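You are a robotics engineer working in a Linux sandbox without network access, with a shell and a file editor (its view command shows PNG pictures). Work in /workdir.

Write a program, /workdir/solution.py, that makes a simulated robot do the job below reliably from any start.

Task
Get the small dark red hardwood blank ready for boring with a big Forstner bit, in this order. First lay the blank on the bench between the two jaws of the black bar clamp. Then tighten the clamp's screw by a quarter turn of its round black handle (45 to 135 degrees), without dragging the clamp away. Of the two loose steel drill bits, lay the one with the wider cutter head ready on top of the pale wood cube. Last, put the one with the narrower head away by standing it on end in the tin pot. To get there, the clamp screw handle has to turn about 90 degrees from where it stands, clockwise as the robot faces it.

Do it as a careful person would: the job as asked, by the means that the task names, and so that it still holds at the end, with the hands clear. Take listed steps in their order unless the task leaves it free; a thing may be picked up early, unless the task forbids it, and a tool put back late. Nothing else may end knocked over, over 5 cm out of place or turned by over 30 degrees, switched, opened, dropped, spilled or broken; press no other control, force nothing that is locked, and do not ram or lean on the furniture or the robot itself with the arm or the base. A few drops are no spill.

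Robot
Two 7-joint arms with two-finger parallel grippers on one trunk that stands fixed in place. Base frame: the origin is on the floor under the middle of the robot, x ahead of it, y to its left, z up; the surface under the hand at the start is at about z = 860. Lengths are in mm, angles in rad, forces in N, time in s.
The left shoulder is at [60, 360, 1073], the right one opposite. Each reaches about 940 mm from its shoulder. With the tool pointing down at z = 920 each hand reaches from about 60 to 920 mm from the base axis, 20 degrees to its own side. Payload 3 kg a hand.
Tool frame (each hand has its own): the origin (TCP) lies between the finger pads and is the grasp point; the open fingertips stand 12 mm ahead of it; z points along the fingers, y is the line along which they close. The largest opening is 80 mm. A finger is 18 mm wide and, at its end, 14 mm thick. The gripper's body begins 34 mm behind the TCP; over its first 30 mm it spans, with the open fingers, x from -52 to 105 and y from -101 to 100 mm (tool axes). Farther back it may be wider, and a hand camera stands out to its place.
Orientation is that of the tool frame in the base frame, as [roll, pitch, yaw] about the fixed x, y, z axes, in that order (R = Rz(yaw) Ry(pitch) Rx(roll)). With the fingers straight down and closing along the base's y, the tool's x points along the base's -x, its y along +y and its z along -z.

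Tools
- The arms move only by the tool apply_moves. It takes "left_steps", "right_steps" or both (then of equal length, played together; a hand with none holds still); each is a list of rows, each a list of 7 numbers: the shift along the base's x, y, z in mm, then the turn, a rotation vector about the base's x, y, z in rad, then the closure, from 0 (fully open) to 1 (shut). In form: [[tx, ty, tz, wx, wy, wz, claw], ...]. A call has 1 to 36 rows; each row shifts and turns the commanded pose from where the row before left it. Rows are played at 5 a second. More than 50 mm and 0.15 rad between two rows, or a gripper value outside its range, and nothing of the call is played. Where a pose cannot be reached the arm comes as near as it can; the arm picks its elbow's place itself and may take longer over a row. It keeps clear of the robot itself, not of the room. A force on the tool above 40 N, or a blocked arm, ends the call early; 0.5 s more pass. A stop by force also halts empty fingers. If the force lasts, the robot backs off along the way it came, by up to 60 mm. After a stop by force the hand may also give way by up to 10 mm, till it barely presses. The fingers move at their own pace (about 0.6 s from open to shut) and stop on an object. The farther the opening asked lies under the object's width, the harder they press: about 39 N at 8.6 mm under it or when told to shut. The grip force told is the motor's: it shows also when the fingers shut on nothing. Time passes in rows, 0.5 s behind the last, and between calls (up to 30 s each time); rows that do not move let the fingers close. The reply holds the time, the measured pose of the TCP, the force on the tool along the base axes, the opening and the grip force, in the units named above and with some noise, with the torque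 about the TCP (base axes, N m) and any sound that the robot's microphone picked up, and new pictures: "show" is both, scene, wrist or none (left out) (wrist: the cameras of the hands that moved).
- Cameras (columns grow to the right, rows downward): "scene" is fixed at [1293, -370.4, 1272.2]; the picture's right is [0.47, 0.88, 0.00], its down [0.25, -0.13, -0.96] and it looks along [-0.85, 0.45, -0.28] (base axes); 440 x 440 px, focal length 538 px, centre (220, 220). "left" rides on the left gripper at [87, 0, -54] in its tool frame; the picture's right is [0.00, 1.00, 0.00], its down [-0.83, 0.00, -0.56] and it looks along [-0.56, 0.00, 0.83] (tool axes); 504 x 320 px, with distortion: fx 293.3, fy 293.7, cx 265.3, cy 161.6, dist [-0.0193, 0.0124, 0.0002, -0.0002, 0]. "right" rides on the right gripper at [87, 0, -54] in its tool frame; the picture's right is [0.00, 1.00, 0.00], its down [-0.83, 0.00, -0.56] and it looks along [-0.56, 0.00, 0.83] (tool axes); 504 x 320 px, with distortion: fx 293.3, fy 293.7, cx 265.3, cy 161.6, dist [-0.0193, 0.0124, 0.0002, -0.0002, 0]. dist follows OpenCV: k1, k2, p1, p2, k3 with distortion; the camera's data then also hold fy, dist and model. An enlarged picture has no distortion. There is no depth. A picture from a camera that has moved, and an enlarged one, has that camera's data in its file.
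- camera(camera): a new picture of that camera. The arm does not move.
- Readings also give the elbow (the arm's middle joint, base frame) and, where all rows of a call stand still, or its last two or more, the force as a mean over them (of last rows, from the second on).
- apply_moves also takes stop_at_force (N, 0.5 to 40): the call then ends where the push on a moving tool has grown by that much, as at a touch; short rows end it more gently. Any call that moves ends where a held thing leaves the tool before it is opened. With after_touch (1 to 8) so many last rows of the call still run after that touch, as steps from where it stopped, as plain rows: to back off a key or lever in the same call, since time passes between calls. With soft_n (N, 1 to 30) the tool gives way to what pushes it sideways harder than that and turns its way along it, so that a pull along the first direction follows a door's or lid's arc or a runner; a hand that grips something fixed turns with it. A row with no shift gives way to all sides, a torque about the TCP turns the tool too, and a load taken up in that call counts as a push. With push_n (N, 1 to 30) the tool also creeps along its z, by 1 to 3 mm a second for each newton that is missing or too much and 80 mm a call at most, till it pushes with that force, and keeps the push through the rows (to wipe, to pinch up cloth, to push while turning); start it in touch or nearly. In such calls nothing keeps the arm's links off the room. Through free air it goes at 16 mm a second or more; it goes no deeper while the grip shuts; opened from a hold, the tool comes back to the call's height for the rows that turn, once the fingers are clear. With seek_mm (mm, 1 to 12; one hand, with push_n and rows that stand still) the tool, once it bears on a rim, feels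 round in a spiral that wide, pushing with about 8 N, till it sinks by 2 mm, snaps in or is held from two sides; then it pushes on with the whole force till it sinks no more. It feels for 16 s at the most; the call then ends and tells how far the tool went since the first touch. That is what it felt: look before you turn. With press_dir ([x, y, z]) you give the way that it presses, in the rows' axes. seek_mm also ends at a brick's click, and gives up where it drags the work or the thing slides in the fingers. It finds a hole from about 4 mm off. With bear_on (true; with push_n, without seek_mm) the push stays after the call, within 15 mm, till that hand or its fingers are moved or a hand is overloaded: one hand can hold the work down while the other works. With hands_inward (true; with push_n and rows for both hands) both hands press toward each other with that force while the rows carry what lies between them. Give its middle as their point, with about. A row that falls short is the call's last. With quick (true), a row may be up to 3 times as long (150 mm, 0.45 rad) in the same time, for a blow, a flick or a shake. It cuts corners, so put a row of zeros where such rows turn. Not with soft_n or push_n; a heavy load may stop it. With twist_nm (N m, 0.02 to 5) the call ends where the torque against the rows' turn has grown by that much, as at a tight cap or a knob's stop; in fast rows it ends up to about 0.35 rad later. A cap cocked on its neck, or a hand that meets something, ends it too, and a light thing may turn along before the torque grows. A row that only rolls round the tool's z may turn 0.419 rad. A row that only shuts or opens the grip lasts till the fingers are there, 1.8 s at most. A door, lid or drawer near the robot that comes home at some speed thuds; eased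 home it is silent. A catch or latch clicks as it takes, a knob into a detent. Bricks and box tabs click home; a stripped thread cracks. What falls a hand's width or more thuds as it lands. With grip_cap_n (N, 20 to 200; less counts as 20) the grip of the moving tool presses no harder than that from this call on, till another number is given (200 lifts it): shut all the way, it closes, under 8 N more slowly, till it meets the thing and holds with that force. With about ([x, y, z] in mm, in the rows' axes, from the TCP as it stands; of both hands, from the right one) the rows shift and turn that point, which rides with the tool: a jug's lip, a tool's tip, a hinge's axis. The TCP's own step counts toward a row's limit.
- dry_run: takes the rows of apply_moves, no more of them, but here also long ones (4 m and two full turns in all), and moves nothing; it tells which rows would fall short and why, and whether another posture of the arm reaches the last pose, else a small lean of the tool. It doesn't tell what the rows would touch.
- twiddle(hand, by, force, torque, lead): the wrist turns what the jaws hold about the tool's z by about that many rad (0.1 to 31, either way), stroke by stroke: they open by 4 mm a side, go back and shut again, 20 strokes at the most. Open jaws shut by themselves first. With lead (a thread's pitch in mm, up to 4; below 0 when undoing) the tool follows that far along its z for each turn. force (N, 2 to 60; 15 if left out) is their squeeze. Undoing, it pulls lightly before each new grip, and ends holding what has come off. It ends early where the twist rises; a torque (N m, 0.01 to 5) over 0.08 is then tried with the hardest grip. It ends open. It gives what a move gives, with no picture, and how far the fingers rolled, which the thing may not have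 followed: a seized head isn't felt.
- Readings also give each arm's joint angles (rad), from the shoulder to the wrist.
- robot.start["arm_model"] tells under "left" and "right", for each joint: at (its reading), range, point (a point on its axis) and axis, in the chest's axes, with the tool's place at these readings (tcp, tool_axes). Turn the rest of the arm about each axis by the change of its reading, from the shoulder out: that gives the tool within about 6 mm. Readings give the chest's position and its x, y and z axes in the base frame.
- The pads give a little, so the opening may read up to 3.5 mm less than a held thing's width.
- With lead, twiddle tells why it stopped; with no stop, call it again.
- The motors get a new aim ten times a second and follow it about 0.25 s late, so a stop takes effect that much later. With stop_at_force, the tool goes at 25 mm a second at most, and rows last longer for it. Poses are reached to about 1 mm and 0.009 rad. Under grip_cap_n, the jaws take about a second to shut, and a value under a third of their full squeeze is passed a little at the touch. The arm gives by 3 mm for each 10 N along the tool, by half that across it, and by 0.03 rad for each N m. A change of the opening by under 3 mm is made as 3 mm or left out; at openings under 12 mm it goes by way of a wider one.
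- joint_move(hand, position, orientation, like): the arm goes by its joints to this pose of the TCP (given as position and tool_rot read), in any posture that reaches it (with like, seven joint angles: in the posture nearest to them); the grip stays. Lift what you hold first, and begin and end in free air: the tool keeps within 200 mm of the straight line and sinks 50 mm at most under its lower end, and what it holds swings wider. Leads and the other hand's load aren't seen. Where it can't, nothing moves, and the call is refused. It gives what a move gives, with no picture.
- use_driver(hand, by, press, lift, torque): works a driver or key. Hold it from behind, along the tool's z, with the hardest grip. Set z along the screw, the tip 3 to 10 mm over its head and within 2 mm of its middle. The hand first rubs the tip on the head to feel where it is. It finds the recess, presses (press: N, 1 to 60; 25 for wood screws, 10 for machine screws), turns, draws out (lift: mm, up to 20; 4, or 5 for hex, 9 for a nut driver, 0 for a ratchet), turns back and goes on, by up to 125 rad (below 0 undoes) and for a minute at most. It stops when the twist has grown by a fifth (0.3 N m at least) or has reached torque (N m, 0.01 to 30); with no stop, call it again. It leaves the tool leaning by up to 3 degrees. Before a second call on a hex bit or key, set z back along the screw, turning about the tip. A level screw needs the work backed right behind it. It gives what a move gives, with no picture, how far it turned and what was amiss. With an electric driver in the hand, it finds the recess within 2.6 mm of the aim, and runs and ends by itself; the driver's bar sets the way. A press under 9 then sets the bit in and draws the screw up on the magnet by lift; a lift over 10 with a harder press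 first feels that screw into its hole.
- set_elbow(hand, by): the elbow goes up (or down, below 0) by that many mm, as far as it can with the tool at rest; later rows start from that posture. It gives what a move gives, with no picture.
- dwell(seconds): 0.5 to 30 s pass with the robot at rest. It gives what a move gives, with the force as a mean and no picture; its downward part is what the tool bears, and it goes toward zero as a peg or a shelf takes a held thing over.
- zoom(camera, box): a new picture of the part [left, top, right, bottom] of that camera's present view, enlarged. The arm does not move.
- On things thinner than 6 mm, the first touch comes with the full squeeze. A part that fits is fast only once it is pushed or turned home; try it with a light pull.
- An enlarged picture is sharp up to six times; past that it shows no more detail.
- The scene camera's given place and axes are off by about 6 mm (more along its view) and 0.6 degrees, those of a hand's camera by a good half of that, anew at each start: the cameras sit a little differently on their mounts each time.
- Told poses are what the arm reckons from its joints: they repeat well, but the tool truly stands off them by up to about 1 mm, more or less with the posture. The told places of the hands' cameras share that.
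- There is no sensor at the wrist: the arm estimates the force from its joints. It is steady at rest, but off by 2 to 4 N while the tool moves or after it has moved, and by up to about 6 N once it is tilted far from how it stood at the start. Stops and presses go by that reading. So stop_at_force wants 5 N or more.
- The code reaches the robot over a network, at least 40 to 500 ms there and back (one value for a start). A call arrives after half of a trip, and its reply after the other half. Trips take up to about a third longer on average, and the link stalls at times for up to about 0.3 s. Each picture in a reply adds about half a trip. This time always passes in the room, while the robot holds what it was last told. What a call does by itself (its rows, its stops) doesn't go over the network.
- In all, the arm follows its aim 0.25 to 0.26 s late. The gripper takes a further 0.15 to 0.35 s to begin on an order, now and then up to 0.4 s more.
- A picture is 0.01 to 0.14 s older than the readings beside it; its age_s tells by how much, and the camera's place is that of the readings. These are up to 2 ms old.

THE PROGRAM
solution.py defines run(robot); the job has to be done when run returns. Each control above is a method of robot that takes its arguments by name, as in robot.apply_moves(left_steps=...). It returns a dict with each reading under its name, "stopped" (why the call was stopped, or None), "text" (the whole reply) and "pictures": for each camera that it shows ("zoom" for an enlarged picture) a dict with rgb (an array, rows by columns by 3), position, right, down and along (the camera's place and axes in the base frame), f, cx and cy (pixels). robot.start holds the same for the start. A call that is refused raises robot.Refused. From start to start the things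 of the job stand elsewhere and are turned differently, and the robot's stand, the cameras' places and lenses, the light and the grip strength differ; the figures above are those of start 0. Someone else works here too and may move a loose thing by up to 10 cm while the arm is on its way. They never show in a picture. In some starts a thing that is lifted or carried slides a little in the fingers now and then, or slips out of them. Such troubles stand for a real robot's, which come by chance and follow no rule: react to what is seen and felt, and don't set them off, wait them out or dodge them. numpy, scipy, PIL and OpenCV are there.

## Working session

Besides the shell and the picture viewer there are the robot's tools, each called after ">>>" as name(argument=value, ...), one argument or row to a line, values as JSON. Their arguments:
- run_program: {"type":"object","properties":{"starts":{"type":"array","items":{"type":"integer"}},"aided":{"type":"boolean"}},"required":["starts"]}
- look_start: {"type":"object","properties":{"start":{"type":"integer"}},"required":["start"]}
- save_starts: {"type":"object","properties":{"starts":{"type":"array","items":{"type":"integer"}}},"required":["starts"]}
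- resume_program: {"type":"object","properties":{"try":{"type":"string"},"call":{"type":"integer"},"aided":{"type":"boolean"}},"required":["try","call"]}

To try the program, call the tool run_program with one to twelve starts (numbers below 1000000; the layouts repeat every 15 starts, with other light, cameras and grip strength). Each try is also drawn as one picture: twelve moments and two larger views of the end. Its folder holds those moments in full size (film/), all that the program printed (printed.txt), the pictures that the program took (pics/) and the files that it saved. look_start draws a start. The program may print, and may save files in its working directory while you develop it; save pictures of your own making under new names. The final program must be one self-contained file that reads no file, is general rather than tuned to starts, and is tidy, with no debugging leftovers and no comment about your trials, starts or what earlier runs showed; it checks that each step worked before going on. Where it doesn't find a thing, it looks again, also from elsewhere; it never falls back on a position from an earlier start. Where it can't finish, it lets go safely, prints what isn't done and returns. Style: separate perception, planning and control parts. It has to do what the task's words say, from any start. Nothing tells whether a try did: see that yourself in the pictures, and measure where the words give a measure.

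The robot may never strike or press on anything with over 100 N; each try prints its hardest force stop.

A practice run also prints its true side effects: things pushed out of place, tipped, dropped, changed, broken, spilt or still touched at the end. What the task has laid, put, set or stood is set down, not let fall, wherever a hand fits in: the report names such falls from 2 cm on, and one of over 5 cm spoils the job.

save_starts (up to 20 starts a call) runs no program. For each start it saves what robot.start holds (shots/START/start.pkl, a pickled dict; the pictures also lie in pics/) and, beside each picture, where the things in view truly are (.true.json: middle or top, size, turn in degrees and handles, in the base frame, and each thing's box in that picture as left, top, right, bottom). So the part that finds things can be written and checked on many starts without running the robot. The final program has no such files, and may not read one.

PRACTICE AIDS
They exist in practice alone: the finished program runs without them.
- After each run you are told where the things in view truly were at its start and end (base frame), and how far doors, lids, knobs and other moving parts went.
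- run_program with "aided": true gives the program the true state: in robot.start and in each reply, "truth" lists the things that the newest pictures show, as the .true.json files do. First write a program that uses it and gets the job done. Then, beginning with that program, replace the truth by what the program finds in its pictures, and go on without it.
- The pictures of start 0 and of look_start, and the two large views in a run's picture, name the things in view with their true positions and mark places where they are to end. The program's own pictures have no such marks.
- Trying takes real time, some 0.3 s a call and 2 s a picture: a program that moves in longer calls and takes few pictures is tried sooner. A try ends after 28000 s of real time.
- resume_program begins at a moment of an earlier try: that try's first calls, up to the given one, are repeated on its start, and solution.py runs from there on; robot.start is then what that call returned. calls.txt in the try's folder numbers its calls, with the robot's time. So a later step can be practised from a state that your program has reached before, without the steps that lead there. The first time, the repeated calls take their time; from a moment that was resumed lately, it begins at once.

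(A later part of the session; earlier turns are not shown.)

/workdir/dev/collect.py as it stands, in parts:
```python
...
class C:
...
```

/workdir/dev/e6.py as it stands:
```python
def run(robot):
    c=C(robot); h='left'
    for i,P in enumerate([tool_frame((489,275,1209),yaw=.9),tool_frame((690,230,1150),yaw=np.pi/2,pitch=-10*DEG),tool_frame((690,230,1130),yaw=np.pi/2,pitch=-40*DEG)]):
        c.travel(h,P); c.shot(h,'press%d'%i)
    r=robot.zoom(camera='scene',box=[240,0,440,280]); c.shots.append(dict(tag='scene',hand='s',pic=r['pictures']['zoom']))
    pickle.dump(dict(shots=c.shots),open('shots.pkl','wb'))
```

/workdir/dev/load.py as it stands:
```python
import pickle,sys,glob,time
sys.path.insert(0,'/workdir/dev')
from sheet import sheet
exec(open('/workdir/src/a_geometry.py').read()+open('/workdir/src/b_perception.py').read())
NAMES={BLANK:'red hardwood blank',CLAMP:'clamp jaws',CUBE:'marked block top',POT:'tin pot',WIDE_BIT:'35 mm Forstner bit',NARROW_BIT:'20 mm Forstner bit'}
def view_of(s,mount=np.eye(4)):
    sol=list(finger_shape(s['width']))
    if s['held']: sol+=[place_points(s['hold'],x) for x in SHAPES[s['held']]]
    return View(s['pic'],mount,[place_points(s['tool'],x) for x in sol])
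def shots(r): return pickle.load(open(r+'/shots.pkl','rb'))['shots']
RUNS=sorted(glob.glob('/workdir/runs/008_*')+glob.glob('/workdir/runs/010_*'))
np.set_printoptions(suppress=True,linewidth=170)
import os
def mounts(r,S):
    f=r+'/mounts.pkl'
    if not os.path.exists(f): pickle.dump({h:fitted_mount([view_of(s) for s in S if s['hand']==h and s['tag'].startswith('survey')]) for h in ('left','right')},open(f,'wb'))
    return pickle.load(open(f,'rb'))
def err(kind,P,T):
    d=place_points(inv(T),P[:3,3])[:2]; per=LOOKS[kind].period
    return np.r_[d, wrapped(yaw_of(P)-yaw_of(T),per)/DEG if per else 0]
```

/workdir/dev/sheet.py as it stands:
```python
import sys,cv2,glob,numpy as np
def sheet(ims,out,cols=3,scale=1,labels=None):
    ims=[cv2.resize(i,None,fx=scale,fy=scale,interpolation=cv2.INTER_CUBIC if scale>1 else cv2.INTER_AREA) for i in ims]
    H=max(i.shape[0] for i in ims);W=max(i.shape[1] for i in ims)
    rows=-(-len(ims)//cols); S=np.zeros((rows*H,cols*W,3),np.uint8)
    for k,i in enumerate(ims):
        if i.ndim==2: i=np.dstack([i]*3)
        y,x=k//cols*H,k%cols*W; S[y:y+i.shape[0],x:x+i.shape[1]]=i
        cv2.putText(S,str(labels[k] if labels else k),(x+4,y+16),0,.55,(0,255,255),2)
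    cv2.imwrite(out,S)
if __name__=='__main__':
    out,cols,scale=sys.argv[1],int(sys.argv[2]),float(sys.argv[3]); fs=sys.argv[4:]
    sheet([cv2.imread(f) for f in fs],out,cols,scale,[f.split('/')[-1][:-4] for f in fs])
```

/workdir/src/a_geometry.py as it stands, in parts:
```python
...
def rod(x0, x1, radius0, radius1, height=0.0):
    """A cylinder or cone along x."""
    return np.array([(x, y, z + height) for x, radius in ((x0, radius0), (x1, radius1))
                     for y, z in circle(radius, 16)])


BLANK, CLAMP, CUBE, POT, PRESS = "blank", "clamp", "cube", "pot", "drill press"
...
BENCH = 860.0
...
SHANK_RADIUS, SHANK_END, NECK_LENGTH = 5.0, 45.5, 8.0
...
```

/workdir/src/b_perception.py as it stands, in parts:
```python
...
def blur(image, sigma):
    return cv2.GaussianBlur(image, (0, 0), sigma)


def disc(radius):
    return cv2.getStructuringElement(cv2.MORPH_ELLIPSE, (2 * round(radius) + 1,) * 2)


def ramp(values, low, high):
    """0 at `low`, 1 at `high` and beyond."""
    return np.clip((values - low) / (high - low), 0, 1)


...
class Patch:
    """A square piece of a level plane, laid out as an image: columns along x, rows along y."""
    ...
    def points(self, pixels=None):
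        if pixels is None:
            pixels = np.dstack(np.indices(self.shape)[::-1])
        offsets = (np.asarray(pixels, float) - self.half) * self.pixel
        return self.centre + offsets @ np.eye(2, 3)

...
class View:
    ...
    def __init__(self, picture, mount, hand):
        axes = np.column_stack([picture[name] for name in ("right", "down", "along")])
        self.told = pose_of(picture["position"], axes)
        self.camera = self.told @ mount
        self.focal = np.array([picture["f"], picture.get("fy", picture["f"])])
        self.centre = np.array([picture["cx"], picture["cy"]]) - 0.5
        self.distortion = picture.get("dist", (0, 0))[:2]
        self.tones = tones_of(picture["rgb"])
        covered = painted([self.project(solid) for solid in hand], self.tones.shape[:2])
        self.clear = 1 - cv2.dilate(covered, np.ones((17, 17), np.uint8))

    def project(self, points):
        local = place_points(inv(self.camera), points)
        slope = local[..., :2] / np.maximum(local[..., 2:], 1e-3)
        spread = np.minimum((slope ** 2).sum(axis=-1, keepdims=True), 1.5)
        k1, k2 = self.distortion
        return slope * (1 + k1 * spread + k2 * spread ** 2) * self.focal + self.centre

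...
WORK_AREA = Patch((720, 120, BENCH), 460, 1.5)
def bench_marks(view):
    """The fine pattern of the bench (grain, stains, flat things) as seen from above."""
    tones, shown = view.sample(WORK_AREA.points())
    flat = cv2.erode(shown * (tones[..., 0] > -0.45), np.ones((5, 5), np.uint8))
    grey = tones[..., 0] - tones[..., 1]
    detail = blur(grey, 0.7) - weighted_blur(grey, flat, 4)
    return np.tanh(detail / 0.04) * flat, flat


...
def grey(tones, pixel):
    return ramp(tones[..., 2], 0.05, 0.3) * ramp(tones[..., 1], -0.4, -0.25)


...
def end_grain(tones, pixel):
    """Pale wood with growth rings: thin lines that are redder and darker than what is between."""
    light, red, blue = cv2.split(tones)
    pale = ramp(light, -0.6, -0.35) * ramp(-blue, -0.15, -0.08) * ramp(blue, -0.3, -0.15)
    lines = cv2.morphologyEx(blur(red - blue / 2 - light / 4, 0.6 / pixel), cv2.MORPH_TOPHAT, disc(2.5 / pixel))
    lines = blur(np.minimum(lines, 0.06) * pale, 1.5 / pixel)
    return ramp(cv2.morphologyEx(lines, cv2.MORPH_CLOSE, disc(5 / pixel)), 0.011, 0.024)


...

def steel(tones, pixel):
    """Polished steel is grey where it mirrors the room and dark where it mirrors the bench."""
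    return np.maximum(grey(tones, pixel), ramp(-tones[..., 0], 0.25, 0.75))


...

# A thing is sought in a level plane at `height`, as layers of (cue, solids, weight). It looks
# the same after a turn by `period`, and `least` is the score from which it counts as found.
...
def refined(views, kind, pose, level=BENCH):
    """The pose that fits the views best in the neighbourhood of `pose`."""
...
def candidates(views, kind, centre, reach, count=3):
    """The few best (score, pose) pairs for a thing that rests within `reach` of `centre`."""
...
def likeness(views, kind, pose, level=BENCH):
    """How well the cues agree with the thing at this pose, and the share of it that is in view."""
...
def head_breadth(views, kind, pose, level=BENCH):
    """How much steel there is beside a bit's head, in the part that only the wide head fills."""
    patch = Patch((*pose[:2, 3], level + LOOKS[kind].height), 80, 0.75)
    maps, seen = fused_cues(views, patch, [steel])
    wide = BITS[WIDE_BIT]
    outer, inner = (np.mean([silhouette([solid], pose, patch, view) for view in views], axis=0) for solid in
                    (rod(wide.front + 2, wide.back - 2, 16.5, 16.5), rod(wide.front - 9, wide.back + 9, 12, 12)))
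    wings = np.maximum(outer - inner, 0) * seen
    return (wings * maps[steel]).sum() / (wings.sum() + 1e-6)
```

```bash
cd /workdir; python3 - <<'E'
s=open('src/b_perception.py').read()
a=s.index('def steel('); b=s.index('# A thing is sought')
s=s[:a]+'''def steel_head(tones, pixel):
    """Polished steel is grey where it mirrors the room and dark where it mirrors the bench."""
    steel = np.maximum(grey(tones, pixel), ramp(-tones[..., 0], 0.25, 0.75))
    dark_on_pale = ramp(-tones[..., 0], 0.1, 0.6)
    return np.maximum(thin(steel, 22 / pixel), thin(dark_on_pale, 22 / pixel) * grey(tones, pixel))


def steel_shank(tones, pixel):
    """A thin grey streak on wood, or a thin dark one on something grey."""
    greyness = grey(tones, pixel)
    streak = np.maximum(thin(greyness, 8 / pixel), ramp(thin(-tones[..., 0], 8 / pixel), 0.15, 0.5) * greyness)
    return cv2.morphologyEx(streak, cv2.MORPH_CLOSE, disc(2 / pixel))


def bit_layers(bit):
    return [(steel_head, [rod(bit.front, bit.back, bit.radius, bit.radius)], 0.5),
            (steel_shank, [rod(bit.front + 6, SHANK_END, 3.5, 3.5)], 0.5)]


'''+s[b:]
s=s.replace("[steel])","[steel_head])").replace("maps[steel]","maps[steel_head]")
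s=s.replace("lines = cv2.morphologyEx(blur(red - blue / 2 - light / 4, 0.6 / pixel), cv2.MORPH_TOPHAT, disc(2.5 / pixel))","lines = thin(blur(red - blue / 2 - light / 4, 0.6 / pixel), 2.5 / pixel)")
s=s.replace('''def ramp(values''','''def thin(image, radius):
    """What is left of an image's bright parts without those that a disc fits into."""
    return cv2.morphologyEx(image, cv2.MORPH_TOPHAT, disc(radius))


def ramp(values''')
open('src/b_perception.py','w').write(s)
E
time python3 dev/t4.py
```

```text
narrow bit other            11 mean [-3.6  0.7 -1.4] max [7.6 3.  3.5] like [0.65 0.74 0.78] [23 21] wings own [0.   0.   0.01] as other [0.   0.   0.14] [23 21]
narrow bit pick narrow bit  8 mean [-0.4  0.9 -1.3] max [1.  1.8 1.7] like [0.76 0.76 0.77] [19 23] wings own [0. 0. 0.] as other [0. 0. 0.] [11 23]
narrow bit survey           46 mean [-1.   0.4 -0.9] max [3.3 1.8 3.1] like [0.68 0.75 0.81] [7 1] wings own [0.   0.   0.05] as other [0.   0.   0.09] [21  1]
wide bit   check wide bit   8 mean [-1.5 -0.1 -1. ] max [3.5 1.4 2.1] like [0.65 0.69 0.72] [23 21] wings own [0.46 0.67 0.81] as other [0.42 0.57 0.7 ] [19 21]
wide bit   other            19 mean [-1.4 -1.  -1.1] max [9.1 4.  5.5] like [0.51 0.59 0.65] [21 11] wings own [0.44 0.52 0.87] as other [0.22 0.47 0.65] [16  6]
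wide bit   pick wide bit    8 mean [-0.8  0.2 -1.3] max [2.1 1.6 1.9] like [0.65 0.66 0.7 ] [23 17] wings own [0.26 0.43 0.5 ] as other [0.12 0.42 0.5 ] [ 7 17]
wide bit   survey           29 mean [-0.8 -0.  -0.3] max [2.6 1.8 3.6] like [0.56 0.72 0.77] [19  4] wings own [0.19 0.47 0.67] as other [0.15 0.27 0.52] [19  4]
real	3m31.343s
user	3m30.607s
sys	0m0.576s
```

```bash
cd /workdir; python3 - <<'E'
s=open('src/b_perception.py').read()
a=s.index('def disc('); b=s.index('def ramp(')
s=s[:a]+'''def square(side):
    return np.ones((2 * round((side - 1) / 2) + 1,) * 2, np.uint8)


def thin(image, width):
    """What is left of an image's bright parts without those that are wider than `width`."""
    return cv2.morphologyEx(image, cv2.MORPH_TOPHAT, square(width))


def bridged(image, width):
    """The image with its dark gaps of up to this width filled."""
    return cv2.morphologyEx(image, cv2.MORPH_CLOSE, square(width))


'''+s[b:]
s=s.replace("0.6 / pixel), 2.5 / pixel)","0.6 / pixel), 5 / pixel)")
s=s.replace("cv2.morphologyEx(lines, cv2.MORPH_CLOSE, disc(5 / pixel))","bridged(lines, 9 / pixel)")
s=s.replace("22 / pixel","40 / pixel").replace("8 / pixel","14 / pixel")
s=s.replace("cv2.morphologyEx(streak, cv2.MORPH_CLOSE, disc(2 / pixel))","bridged(streak, 4 / pixel)")
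s=s.replace("np.ones((17, 17), np.uint8)","square(17)").replace("np.ones((5, 5), np.uint8)","square(5)")
open('src/b_perception.py','w').write(s)
E
cat > dev/prof.py <<'E'
exec(open('dev/load.py').read())
import cProfile,pstats
r=RUNS[0]; S=shots(r); M=mounts(r,S); sv=[s for s in S if s['tag'].startswith('survey')]
def f():
    V=[view_of(s,M[s['hand']]) for s in sv]
    for k in NAMES:
        t=time.time(); C=list(candidates(V,k,WORK_AREA.centre,420)); t1=time.time(); Q=refined(V,k,C[0][1]); t2=time.time(); l=likeness(V,k,Q)
        print(k,'%.1f %.1f %.1f'%(t1-t,t2-t1,time.time()-t2),np.round(l,2),err(k,Q,sv[-1]['things'][k]).round(1))
cProfile.run('f()','/tmp/p'); pstats.Stats('/tmp/p').sort_stats('tottime').print_stats(9)
E
python3 dev/prof.py | cut -c1-140 | grep -v '^$'
```

```text
blank 0.8 0.1 0.0 [0.99 1.  ] [-0.6  0.6  1.3]
clamp 3.4 1.0 0.3 [0.88 1.  ] [ 0.3 -0.1 -0.1]
cube 2.5 0.6 0.1 [0.86 1.  ] [-0.4  0.9 -0.2]
pot 0.4 0.1 0.0 [0.91 1.  ] [-0.2  1.2  0. ]
wide bit 4.4 0.4 0.1 [0.82 1.  ] [-0.1  0.6 -0.4]
narrow bit 3.6 0.4 0.1 [0.89 1.  ] [-0.   0.6 -1.4]
Fri Dec 25 15:32:13 2026    /tmp/p
         110462 function calls (110424 primitive calls) in 20.034 seconds
   Ordered by: internal time
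   List reduced from 282 to 9 due to restriction <9>
   ncalls  tottime  percall  cumtime  percall filename:lineno(function)
      658    5.760    0.009    5.760    0.009 {matchTemplate}
       12    3.512    0.293   17.178    1.432 <string>:458(match)
      144    2.252    0.016    3.650    0.025 <string>:275(project)
      849    1.820    0.002    1.820    0.002 {GaussianBlur}
     4085    0.957    0.000    0.962    0.000 <string>:54(place_points)
     1925    0.888    0.000    0.888    0.000 {method 'reduce' of 'numpy.ufunc' objects}
     1049    0.470    0.000    0.470    0.000 {resize}
      684    0.395    0.001    0.537    0.001 <string>:205(ramp)
     1055    0.394    0.000    0.980    0.001 <string>:234(painted)
```

```bash
cd /workdir; cat > dev/potv.py <<'E'
exec(open('dev/load.py').read())
ims=[];lab=[]
for r in RUNS:
    S=shots(r); M=mounts(r,S); s=S[28]; v=view_of(s,M[s['hand']]); T=s['things'][POT]
    p=Patch((*T[:2,3],BENCH+4),75,.6); px=v.project(p.points()).astype(np.float32)
    ims.append(cv2.remap(s['pic']['rgb'][:,:,::-1],px,None,cv2.INTER_LINEAR)); lab.append(r[-7:])
for r in RUNS:
    S=shots(r); ims.append(cv2.resize(S[27]['pic']['rgb'][:,:,::-1],None,fx=.5,fy=.5,interpolation=cv2.INTER_AREA)); lab.append('')
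sheet(ims,'dev/s.png',8,1,lab)
E
python3 dev/potv.py
```

```text
(no output)
```

View /workdir/dev/s.png

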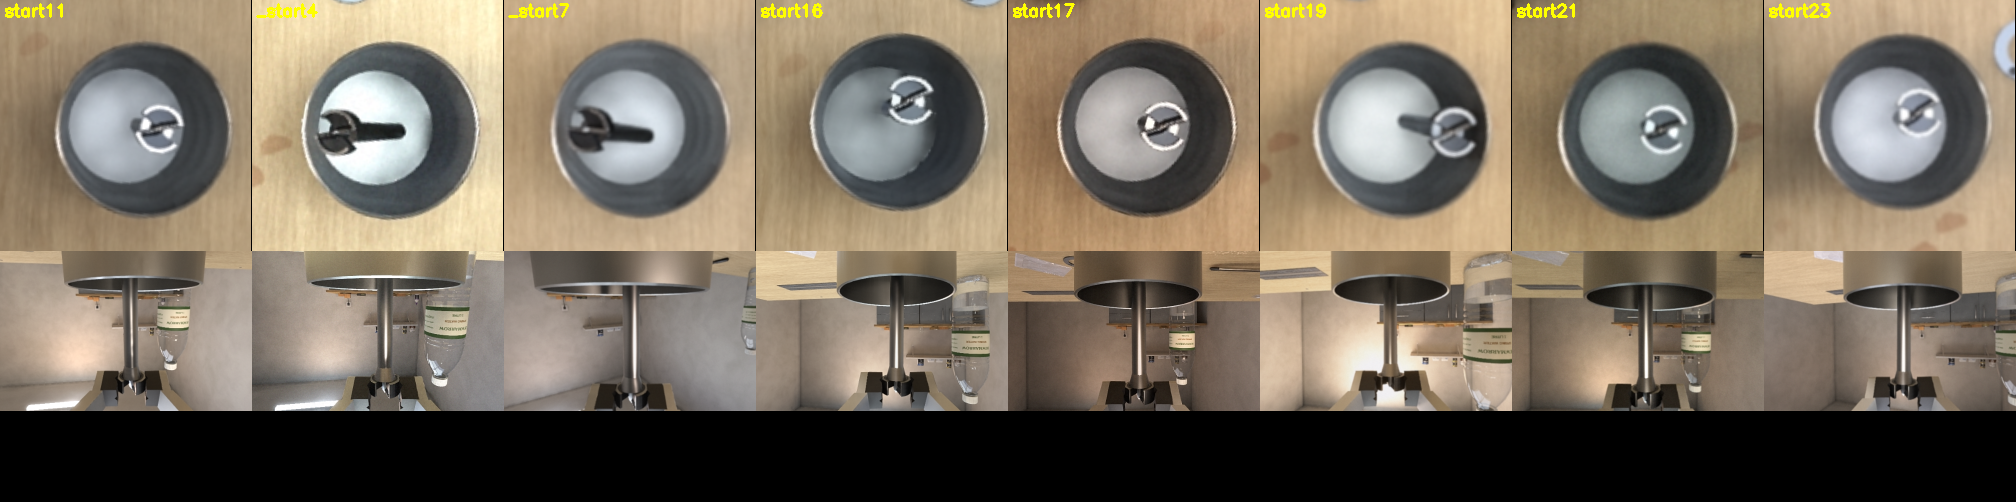

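```bash
cd /workdir; ls; wc -l src/*; cat src/a_geometry.py
```

```text
dev
pics
runs
shots
solution.py
src
start0
  182 src/a_geometry.py
  353 src/b_perception.py
  261 src/c_planning.py
  796 total
"""Get the hardwood blank, the bar clamp and the two Forstner bits ready for boring.

The parts of this file: geometry (shapes of the hand and the things), perception (pictures
to poses), planning (poses to grasps and routes) and control (moving, checking, retrying).
Lengths are in mm and angles in rad; a pose is a 4 x 4 matrix in the base frame.
"""
import itertools
import re
from collections import namedtuple
from functools import lru_cache

import cv2
import numpy as np
from scipy import ndimage
from scipy.optimize import least_squares, minimize
from scipy.spatial import ConvexHull
from scipy.spatial.transform import Rotation

# ======================================================================================
# Geometry
# ======================================================================================

DEG = np.pi / 180
UP = np.array([0.0, 0.0, 1.0])
FINGERS_DOWN = np.diag([-1.0, 1.0, -1.0, 1.0])
inv = np.linalg.inv
norm = np.linalg.norm


def turn(vector):
    return Rotation.from_rotvec(vector).as_matrix()


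def pose_of(position, rotation):
    pose = np.eye(4)
    pose[:3, :3], pose[:3, 3] = rotation, position
    return pose


def frame(position=(0, 0, 0), yaw=0.0, pitch=0.0, roll=0.0):
    """A pose that is turned about z, then about its own x, then about its own y."""
    return pose_of(position, Rotation.from_euler("ZXY", [yaw, roll, pitch]).as_matrix())


def tool_frame(position=(0, 0, 0), yaw=0.0, pitch=0.0, roll=0.0):
    """A tool pose, fingers down. The camera looks toward `yaw`; `pitch` lifts the camera."""
    return frame(position, yaw, pitch, roll) @ FINGERS_DOWN


def shifted(pose, shift):
    return pose_of(pose[:3, 3] + shift, pose[:3, :3])


def place_points(pose, points):
    return np.asarray(points, float) @ pose[:3, :3].T + pose[:3, 3]


def yaw_of(pose):
    return np.arctan2(pose[1, 0], pose[0, 0])


def wrapped(angle, period=2 * np.pi):
    return (angle + period / 2) % period - period / 2


def step_between(start, end):
    """The shift and the rotation vector that lead from one pose to another."""
    return end[:3, 3] - start[:3, 3], Rotation.from_matrix(end[:3, :3] @ start[:3, :3].T).as_rotvec()


# A solid is convex and given by its corners; a shape is a list of solids.

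def taper(z0, section0, z1, section1):
    """The solid between two rectangles (x0, x1, y0, y1) at two heights."""
    return np.array([(x, y, z) for z, s in ((z0, section0), (z1, section1))
                     for x in s[:2] for y in s[2:]], float)


def box(x0, x1, y0, y1, z0, z1):
    return taper(z0, (x0, x1, y0, y1), z1, (x0, x1, y0, y1))


def prism(outline, z0, z1):
    return np.array([(x, y, z) for z in (z0, z1) for x, y in outline], float)


def circle(radius, count):
    angles = np.arange(count) * 2 * np.pi / count
    return radius * np.column_stack([np.cos(angles), np.sin(angles)])


def rod(x0, x1, radius0, radius1, height=0.0):
    """A cylinder or cone along x."""
    return np.array([(x, y, z + height) for x, radius in ((x0, radius0), (x1, radius1))
                     for y, z in circle(radius, 16)])


BLANK, CLAMP, CUBE, POT, PRESS = "blank", "clamp", "cube", "pot", "drill press"
WIDE_BIT, NARROW_BIT = "wide bit", "narrow bit"

BENCH = 860.0
BLANK_SIZE = (56.0, 22.0, 21.0)
CUBE_SIDE, CUBE_HEIGHT = 76.5, 65.5
POT_RADIUS, POT_HEIGHT = 36.0, 100.0
SCREW_HEIGHT, HANDLE_RADIUS = 14.0, 13.2
HANDLE_GRIP_X, HANDLE_STUDS_X = -184.0, (-160.0, -147.5, -135.0)

# A bit's frame lies in the middle of its axis, with x from the head to the shank's end.
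Bit = namedtuple("Bit", "radius front back")
BITS = {WIDE_BIT: Bit(17.5, -43.5, -29.5), NARROW_BIT: Bit(10.0, -43.5, -34.5)}
SHANK_RADIUS, SHANK_END, NECK_LENGTH = 5.0, 45.5, 8.0


def bit_shape(bit):
    neck_end = bit.back + NECK_LENGTH
    return [rod(bit.front, bit.back, bit.radius, bit.radius),
            rod(bit.back, neck_end, 7.5, SHANK_RADIUS),
            rod(neck_end, SHANK_END, SHANK_RADIUS, SHANK_RADIUS)]


# The clamp's frame lies on the bench midway between the jaws, with x along the screw.
CLAMP_BLACK = [rod(-203, -124, HANDLE_RADIUS, 12.2, SCREW_HEIGHT),      # handle
               rod(-94, -71, 10, 10, SCREW_HEIGHT),                     # nut
               prism([(-92, 5), (-73, 5), (-72, 44), (-98, 44)], 5, 25),  # sliding jaw
               box(-103, -69, 44, 88, 2, 30),
               box(-186, 15, 56, 75, 13, 19),                           # bar
               box(56, 88, 43, 88, 2, 30),                              # fixed jaw
               prism([(57, -18), (67, -18), (86, 43), (57, 43)], 3, 25)]
CLAMP_BRIGHT = [rod(-124, -58, 4.5, 4.5, SCREW_HEIGHT),                 # screw
                rod(-58, -51, 11, 11, SCREW_HEIGHT),                    # pad
                box(-115, -110, 30, 78, 4, 28),                         # release tab
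                box(15, 56, 56, 75, 13, 19),                            # label
                box(50, 68, -24, 13, 0, 27)]                            # cap of the fixed jaw

# The drill press's frame lies on the bench under the front of its foot, with x into the machine.
PRESS_PARTS = [box(0, 330, -102, 102, 0, 35),                           # foot
               box(0, 205, -131, 131, 115, 162),                        # table
               box(85, 400, -60, 60, 0, 400),                           # chuck and column
               box(30, 450, -130, 90, 360, 700)]                        # head and feed lever

# The other frames lie in the middle of the underside.
SHAPES = {
    BLANK: [box(-BLANK_SIZE[0] / 2, BLANK_SIZE[0] / 2, -BLANK_SIZE[1] / 2, BLANK_SIZE[1] / 2,
                0, BLANK_SIZE[2])],
    CLAMP: CLAMP_BLACK + CLAMP_BRIGHT,
    CUBE: [box(-CUBE_SIDE / 2, CUBE_SIDE / 2, -CUBE_SIDE / 2, CUBE_SIDE / 2, 0, CUBE_HEIGHT)],
    POT: [prism(circle(POT_RADIUS, 24), 0, POT_HEIGHT)],
    PRESS: PRESS_PARTS,
    WIDE_BIT: bit_shape(BITS[WIDE_BIT]),
    NARROW_BIT: bit_shape(BITS[NARROW_BIT]),
}


def resting(kind, x, y, yaw, level=BENCH):
    """The pose of a thing that rests on a surface at the height `level`."""
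    if kind not in BITS:
        return frame((x, y, level), yaw)
    bit = BITS[kind]
    slope = (bit.radius - SHANK_RADIUS) / (SHANK_END - bit.back)
    return frame((x, y, level + SHANK_RADIUS + slope * SHANK_END), yaw, pitch=np.arctan(slope))


FULL_OPENING = 80.0
FINGERTIP = 12.0
CAMERA_IN_TOOL = pose_of((87, 0, -54), np.column_stack(
    [(0, 1, 0), (-np.cos(34.25 * DEG), 0, -np.sin(34.25 * DEG)), (-np.sin(34.25 * DEG), 0, np.cos(34.25 * DEG))]))
HAND_BODY = [taper(-34, (-18, 18, -98, 98), -46, (-22, 22, -102, 102)),
             taper(-46, (-22, 22, -102, 102), -112, (-31, 31, -98, 98)),
             box(-175, -112, -75, 75, -75, 75)[:, ::-1],                # wrist
             box(-53, -29, -17, 17, -85, -43),
             taper(-47, (86, 97, -22, 22), -70, (73, 111, -22, 22)),    # camera and its bracket
             taper(-70, (70, 111, -22, 22), -100, (25, 85, -22, 22))]


def finger_shape(opening):
    y = opening / 2
    finger = [box(-9, 9, y, y + 14, -6, FINGERTIP),
              taper(-6, (-9, 9, y + 7, y + 16), -24, (-11, 11, y + 15, y + 25)),
              box(-11, 11, y + 10, y + 25, -34, -23)]
    return finger + [solid * (1, -1, 1) for solid in finger]
```

```bash
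cd /workdir; cat src/b_perception.py
```

```text
# ======================================================================================
# Perception
# ======================================================================================

def blur(image, sigma):
    return cv2.GaussianBlur(image, (0, 0), sigma)


def square(side):
    return np.ones((2 * round((side - 1) / 2) + 1,) * 2, np.uint8)


def thin(image, width):
    """What is left of an image's bright parts without those that are wider than `width`."""
    return cv2.morphologyEx(image, cv2.MORPH_TOPHAT, square(width))


def bridged(image, width):
    """The image with its dark gaps of up to this width filled."""
    return cv2.morphologyEx(image, cv2.MORPH_CLOSE, square(width))


def ramp(values, low, high):
    """0 at `low`, 1 at `high` and beyond."""
    return np.clip((values - low) / (high - low), 0, 1)


def weighted_blur(image, weight, sigma, fallback=0.0):
    """The local mean of an image over the pixels that have weight."""
    total = blur(weight, sigma) + 0.02
    if image.ndim == 3:
        weight, total = weight[..., None], total[..., None]
    return (blur(image * weight, sigma) + 0.02 * fallback) / total


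def tones_of(rgb):
    """How much lighter, redder and bluer than the bench around it each pixel is.

    These are differences of logarithms, so exposure and colour cast drop out.
    """
    red, green, blue = cv2.split(np.log(blur(rgb.astype(np.float32), 0.6) + 10))
    tones = np.dstack([(red + green + blue) / 3, red - green, blue - green])
    bright = tones[..., 0] >= np.percentile(tones[..., 0], 40)
    warmth = red - blue
    bench = usual = np.median(tones[bright & (warmth >= np.percentile(warmth[bright], 25))], axis=0)
    for _ in range(3):
        likeness = np.exp(-(((tones - bench) / np.float32([0.3, 0.06, 0.08])) ** 2).sum(axis=2))
        bench = weighted_blur(tones, likeness, 25, usual)
    return tones - bench


def painted(outlines, shape):
    """An image that is 1 inside the convex hulls of these sets of pixels."""
    image = np.zeros(shape, np.uint8)
    for outline in outlines:
        corners = np.round(np.clip(outline, -2e4, 2e4) * 16).astype(np.int32)
        cv2.fillConvexPoly(image, cv2.convexHull(corners), 255, cv2.LINE_8, 4)
    return image.astype(np.float32) / 255


class Patch:
    """A square piece of a level plane, laid out as an image: columns along x, rows along y."""

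    def __init__(self, centre, reach, pixel):
        self.centre, self.pixel = np.asarray(centre, float), pixel
        self.half = int(np.ceil(reach / pixel))
        self.shape = (2 * self.half + 1,) * 2

    def points(self, pixels=None):
        if pixels is None:
            pixels = np.dstack(np.indices(self.shape)[::-1])
        offsets = (np.asarray(pixels, float) - self.half) * self.pixel
        return self.centre + offsets @ np.eye(2, 3)

    def pixels(self, points):
        return (points - self.centre)[..., :2] / self.pixel + self.half


class View:
    """A picture of a hand's camera; `hand` holds the solids of the hand and its load."""

    def __init__(self, picture, mount, hand):
        axes = np.column_stack([picture[name] for name in ("right", "down", "along")])
        self.told = pose_of(picture["position"], axes)
        self.camera = self.told @ mount
        self.focal = np.array([picture["f"], picture.get("fy", picture["f"])])
        self.centre = np.array([picture["cx"], picture["cy"]]) - 0.5
        self.distortion = picture.get("dist", (0, 0))[:2]
        self.tones = tones_of(picture["rgb"])
        covered = painted([self.project(solid) for solid in hand], self.tones.shape[:2])
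        self.clear = 1 - cv2.dilate(covered, square(17))

    def project(self, points):
        local = place_points(inv(self.camera), points)
        slope = local[..., :2] / np.maximum(local[..., 2:], 1e-3)
        spread = np.minimum((slope ** 2).sum(axis=-1, keepdims=True), 1.5)
        k1, k2 = self.distortion
        return slope * (1 + k1 * spread + k2 * spread ** 2) * self.focal + self.centre

    def sample(self, points):
        """The tones at an image of points, and whether the picture shows each of them."""
        pixels = np.clip(self.project(points), -99, 9999).astype(np.float32)
        return (cv2.remap(self.tones, pixels, None, cv2.INTER_LINEAR, borderMode=cv2.BORDER_REPLICATE),
                cv2.remap(self.clear, pixels, None, cv2.INTER_NEAREST))

    def cast(self, points, height):
        """Where the lines of sight through these points meet the level plane at `height`."""
        eye = self.camera[:3, 3]
        rays = points - eye
        return eye + rays * (height - eye[2]) / np.minimum(rays[..., 2:], -1)


# Finding a camera's true mount

WORK_AREA = Patch((720, 120, BENCH), 460, 1.5)


def bench_marks(view):
    """The fine pattern of the bench (grain, stains, flat things) as seen from above."""
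    tones, shown = view.sample(WORK_AREA.points())
    flat = cv2.erode(shown * (tones[..., 0] > -0.45), square(5))
    grey = tones[..., 0] - tones[..., 1]
    detail = blur(grey, 0.7) - weighted_blur(grey, flat, 4)
    return np.tanh(detail / 0.04) * flat, flat


def matching_spots(first, second, half=14, reach=11):
    """Pairs of bench points at which two views show the same piece of the pattern."""
    (marks0, flat0), (marks1, flat1) = first, second
    both = cv2.blur(flat0 * flat1, (2 * half + 1,) * 2)
    wide = half + reach
    for row, column in itertools.product(range(wide, len(both) - wide, half), repeat=2):
        if both[row, column] < 0.75:
            continue
        scores = cv2.matchTemplate(marks1[row - wide:row + wide + 1, column - wide:column + wide + 1],
                                   marks0[row - half:row + half + 1, column - half:column + half + 1],
                                   cv2.TM_CCOEFF_NORMED)
        score, (down, across) = summit(scores)
        if score > 0.5 and max(abs(down - reach), abs(across - reach)) < reach - 1:
            yield WORK_AREA.points([(column, row), (column + across - reach, row + down - reach)])


def summit(scores):
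    """The highest score and its index, refined between the samples."""
    index = np.array(np.unravel_index(np.argmax(scores), scores.shape))
    top, refined = scores[tuple(index)], index.astype(float)
    for axis, step in enumerate(np.eye(scores.ndim, dtype=int)):
        if 0 < index[axis] < scores.shape[axis] - 1:
            before, after = scores[tuple(index - step)], scores[tuple(index + step)]
            refined[axis] += (after - before) / (2 * (2 * top - before - after) + 1e-9)
    return float(top), refined


def fitted_mount(views):
    """How a camera truly sits against its told pose, such that its views of the bench agree."""
    marks = [bench_marks(view) for view in views]
    sightings = []
    for i, j in itertools.combinations(range(len(views)), 2):
        spots = np.array(list(matching_spots(marks[i], marks[j]))).reshape(-1, 2, 3)
        sightings.append([(views[k].told, place_points(inv(views[k].camera), spots[:, side]))
                          for side, k in enumerate((i, j))])

    def mount_of(values):
        return pose_of(3.0 * values[:3], turn(0.35 * DEG * values[3:]))

    def on_bench(camera, rays):
        rays = rays @ camera[:3, :3].T
        return camera[:2, 3] + rays[:, :2] * (BENCH - camera[2, 3]) / rays[:, 2:]

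    def misfits(values):
        mount = mount_of(values)
        gaps = [np.subtract(*[on_bench(told @ mount, rays) for told, rays in pair]) for pair in sightings]
        return np.concatenate([0.5 * values, *[gap.ravel() for gap in gaps]])

    values = np.zeros(6)
    for scale in (3.0, 0.7):
        values = least_squares(misfits, values, loss="cauchy", f_scale=scale).x
    fitted_mount.info=(values,np.abs(misfits(values)[6:]))
    return mount_of(values)


# Finding the things. Each of these cues rates an image of tones from 0 to 1.

def dark(tones, pixel):
    return ramp(-tones[..., 0], 0.2, 0.9)


def grey(tones, pixel):
    return ramp(tones[..., 2], 0.05, 0.3) * ramp(tones[..., 1], -0.4, -0.25)


def black(tones, pixel):
    return ramp(-tones[..., 0], 0.2, 0.6) * ramp(tones[..., 2], 0.03, 0.2)


def dark_red(tones, pixel):
    """Red rather than orange, even where gloss washes it out toward grey."""
    return ramp(tones[..., 1] + tones[..., 2] / 2, 0.06, 0.18) * ramp(tones[..., 2], -0.2, -0.05)


def end_grain(tones, pixel):
    """Pale wood with growth rings: thin lines that are redder and darker than what is between."""
    light, red, blue = cv2.split(tones)
    pale = ramp(light, -0.6, -0.35) * ramp(-blue, -0.15, -0.08) * ramp(blue, -0.3, -0.15)
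    lines = thin(blur(red - blue / 2 - light / 4, 0.6 / pixel), 5 / pixel)
    lines = blur(np.minimum(lines, 0.06) * pale, 1.5 / pixel)
    return ramp(bridged(lines, 9 / pixel), 0.011, 0.024)


def pine(tones, pixel):
    """End grain, or the orange of the faces along the grain."""
    orange = ramp(tones[..., 1] - tones[..., 2], 0.12, 0.3) * ramp(-tones[..., 2], 0.03, 0.12)
    return np.maximum(end_grain(tones, pixel), orange)


def steel_head(tones, pixel):
    """Polished steel is grey where it mirrors the room and dark where it mirrors the bench."""
    steel = np.maximum(grey(tones, pixel), ramp(-tones[..., 0], 0.25, 0.75))
    dark_on_pale = ramp(-tones[..., 0], 0.1, 0.6)
    return np.maximum(thin(steel, 40 / pixel), thin(dark_on_pale, 40 / pixel) * grey(tones, pixel))


def steel_shank(tones, pixel):
    """A thin grey streak on wood, or a thin dark one on something grey."""
    greyness = grey(tones, pixel)
    streak = np.maximum(thin(greyness, 14 / pixel), ramp(thin(-tones[..., 0], 14 / pixel), 0.15, 0.5) * greyness)
    return bridged(streak, 4 / pixel)


def bit_layers(bit):
    return [(steel_head, [rod(bit.front, bit.back, bit.radius, bit.radius)], 0.5),
            (steel_shank, [rod(bit.front + 6, SHANK_END, 3.5, 3.5)], 0.5)]


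# A thing is sought in a level plane at `height`, as layers of (cue, solids, weight). It looks
# the same after a turn by `period`, and `least` is the score from which it counts as found.
Looks = namedtuple("Looks", "height period pixel least layers")
LOOKS = {
    BLANK: Looks(12, np.pi, 2.0, 0.5, [(dark_red, SHAPES[BLANK], 1)]),
    CLAMP: Looks(16, 2 * np.pi, 3.0, 0.4, [(black, CLAMP_BLACK, 0.4), (grey, CLAMP_BLACK + CLAMP_BRIGHT[2:], 0.6)]),
    CUBE: Looks(CUBE_HEIGHT, np.pi / 2, 1.25, 0.4, [(end_grain, [SHAPES[CUBE][0][4:]], 0.5), (pine, SHAPES[CUBE], 0.5)]),
    POT: Looks(POT_HEIGHT, 0, 2.0, 0.5, [(grey, [SHAPES[POT][0][24:]], 0.6), (black, [SHAPES[POT][0][24:]], 0.4)]),
    PRESS: Looks(20, 2 * np.pi, 5.0, 0.4, [(black, [box(0, 110, -102, 102, 0, 30)], 1)]),
    WIDE_BIT: Looks(12, 2 * np.pi, 1.5, 0.4, bit_layers(BITS[WIDE_BIT])),
    NARROW_BIT: Looks(8, 2 * np.pi, 1.5, 0.4, bit_layers(BITS[NARROW_BIT])),
}


def fused_cues(views, patch, cues):
    """Each cue's mean over the views on this patch, smoothly filled in where none shows it."""
    points = patch.points()
    samples = [view.sample(points) for view in views]
    count = sum(shown for _, shown in samples)
    seen = np.minimum(count, 1)
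    maps = {}
    for cue in cues:
        mean = sum(cue(tones, patch.pixel) * shown for tones, shown in samples) / np.maximum(count, 1)
        maps[cue] = np.where(seen > 0, mean, weighted_blur(mean, seen, 5 / patch.pixel))
    return maps, seen


def silhouette(solids, pose, patch, view=None):
    """The solids as a view shows them on the patch, or else as seen from straight above."""
    outlines = [place_points(pose, solid) for solid in solids]
    if view is not None:
        outlines = [view.cast(outline, patch.centre[2]) for outline in outlines]
    finer = 3
    image = painted([patch.pixels(outline) * finer + 1 for outline in outlines], np.multiply(patch.shape, finer))
    return cv2.resize(image, patch.shape, interpolation=cv2.INTER_AREA)


def radius_of(kind):
    return max(norm(solid[:, :2], axis=1).max() for _, solids, _ in LOOKS[kind].layers for solid in solids)


def match(views, kind, centre, reach, yaws, pixel, perspective):
    """Scores of the thing resting within `reach` of `centre`, by yaw, row and column.

    A score is the contrast of the cues across the thing's outline: 1 at best, 0 on plain bench.
    """
    looks, radius = LOOKS[kind], radius_of(kind)
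    band = max(radius / 12, 5) if not perspective else 4
    stencil = Patch(centre + UP * looks.height, radius + 4 * band + 10 * perspective, pixel)
    places = Patch(centre, reach, pixel)
    area = Patch(stencil.centre, (stencil.half + places.half - 0.01) * pixel, pixel)
    maps, _ = fused_cues(views, area, {cue for cue, _, _ in looks.layers})
    scores = np.zeros((len(yaws), *places.shape), np.float32)
    for score, yaw in zip(scores, yaws):
        pose = resting(kind, *centre[:2], yaw, centre[2])
        for cue, solids, weight in looks.layers:
            shape = np.mean([silhouette(solids, pose, stencil, view) for view in (views if perspective else [None])],
                            axis=0)
            edges = shape - blur(shape, band / pixel)
            score += cv2.matchTemplate(maps[cue], edges, cv2.TM_CCORR) * (weight / (edges * shape).sum())
    return scores, places


def refined(views, kind, pose, level=BENCH):
    """The pose that fits the views best in the neighbourhood of `pose`."""
    pixel, reach = LOOKS[kind].pixel / 2, 10.0
    step = 2.5 * pixel / radius_of(kind)
    turns = np.arange(-3, 4) * step if LOOKS[kind].period else np.zeros(1)
    for _ in range(3):
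        centre = np.array([*pose[:2, 3], level])
        scores, places = match(views, kind, centre, reach, yaw_of(pose) + turns, pixel, True)
        index, row, column = summit(scores)[1]
        spot, change = places.points((column, row)), turns[0] + index * step
        pose = resting(kind, *spot[:2], yaw_of(pose) + change, level)
        if norm(spot - centre) < reach / 2 and abs(change) < 2 * step:
            break
    return pose


def candidates(views, kind, centre, reach, count=3):
    """The few best (score, pose) pairs for a thing that rests within `reach` of `centre`."""
    looks = LOOKS[kind]
    steps = max(1, int(looks.period * radius_of(kind) / (3 * max(looks.pixel, 1.5))))
    yaws = np.arange(steps) * looks.period / steps
    scores, places = match(views, kind, centre, reach, yaws, looks.pixel, False)
    best, spots = scores.max(axis=0), places.points()
    for _ in range(count):
        row, column = np.unravel_index(np.argmax(best), best.shape)
        x, y, level = spots[row, column]
        yield best[row, column], resting(kind, x, y, yaws[np.argmax(scores[:, row, column])], level)
        best[norm(spots - spots[row, column], axis=2) < 30] = 0


def likeness(views, kind, pose, level=BENCH):
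    """How well the cues agree with the thing at this pose, and the share of it that is in view."""
    looks = LOOKS[kind]
    patch = Patch((*pose[:2, 3], level + looks.height), radius_of(kind) + 25, looks.pixel / 2)
    maps, seen = fused_cues(views, patch, {cue for cue, _, _ in looks.layers})
    agreement, share = 1.0, 1.0
    for cue, solids, weight in looks.layers:
        shape = blur(np.mean([silhouette(solids, pose, patch, view) for view in views], axis=0), 1 / patch.pixel)
        share = min(share, (shape * seen).sum() / (shape.sum() + 1e-6))
        near = (cv2.distanceTransform(np.uint8(shape < 0.5), cv2.DIST_L2, 3) * patch.pixel < 10) & (seen > 0)
        if near.sum() < 20:
            return 0.0, 0.0
        (expected, shared), (_, observed) = np.cov(shape[near], maps[cue][near])
        agreement *= (max(shared, 0) / np.sqrt(expected * max(observed, 0.15 * expected) + 1e-9)) ** weight
    return agreement, share


def head_breadth(views, kind, pose, level=BENCH):
    """How much steel there is beside a bit's head, in the part that only the wide head fills."""
    patch = Patch((*pose[:2, 3], level + LOOKS[kind].height), 80, 0.75)
    maps, seen = fused_cues(views, patch, [steel_head])
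    wide = BITS[WIDE_BIT]
    outer, inner = (np.mean([silhouette([solid], pose, patch, view) for view in views], axis=0) for solid in
                    (rod(wide.front + 2, wide.back - 2, 16.5, 16.5), rod(wide.front - 9, wide.back + 9, 12, 12)))
    wings = np.maximum(outer - inner, 0) * seen
    return (wings * maps[steel_head]).sum() / (wings.sum() + 1e-6)
```

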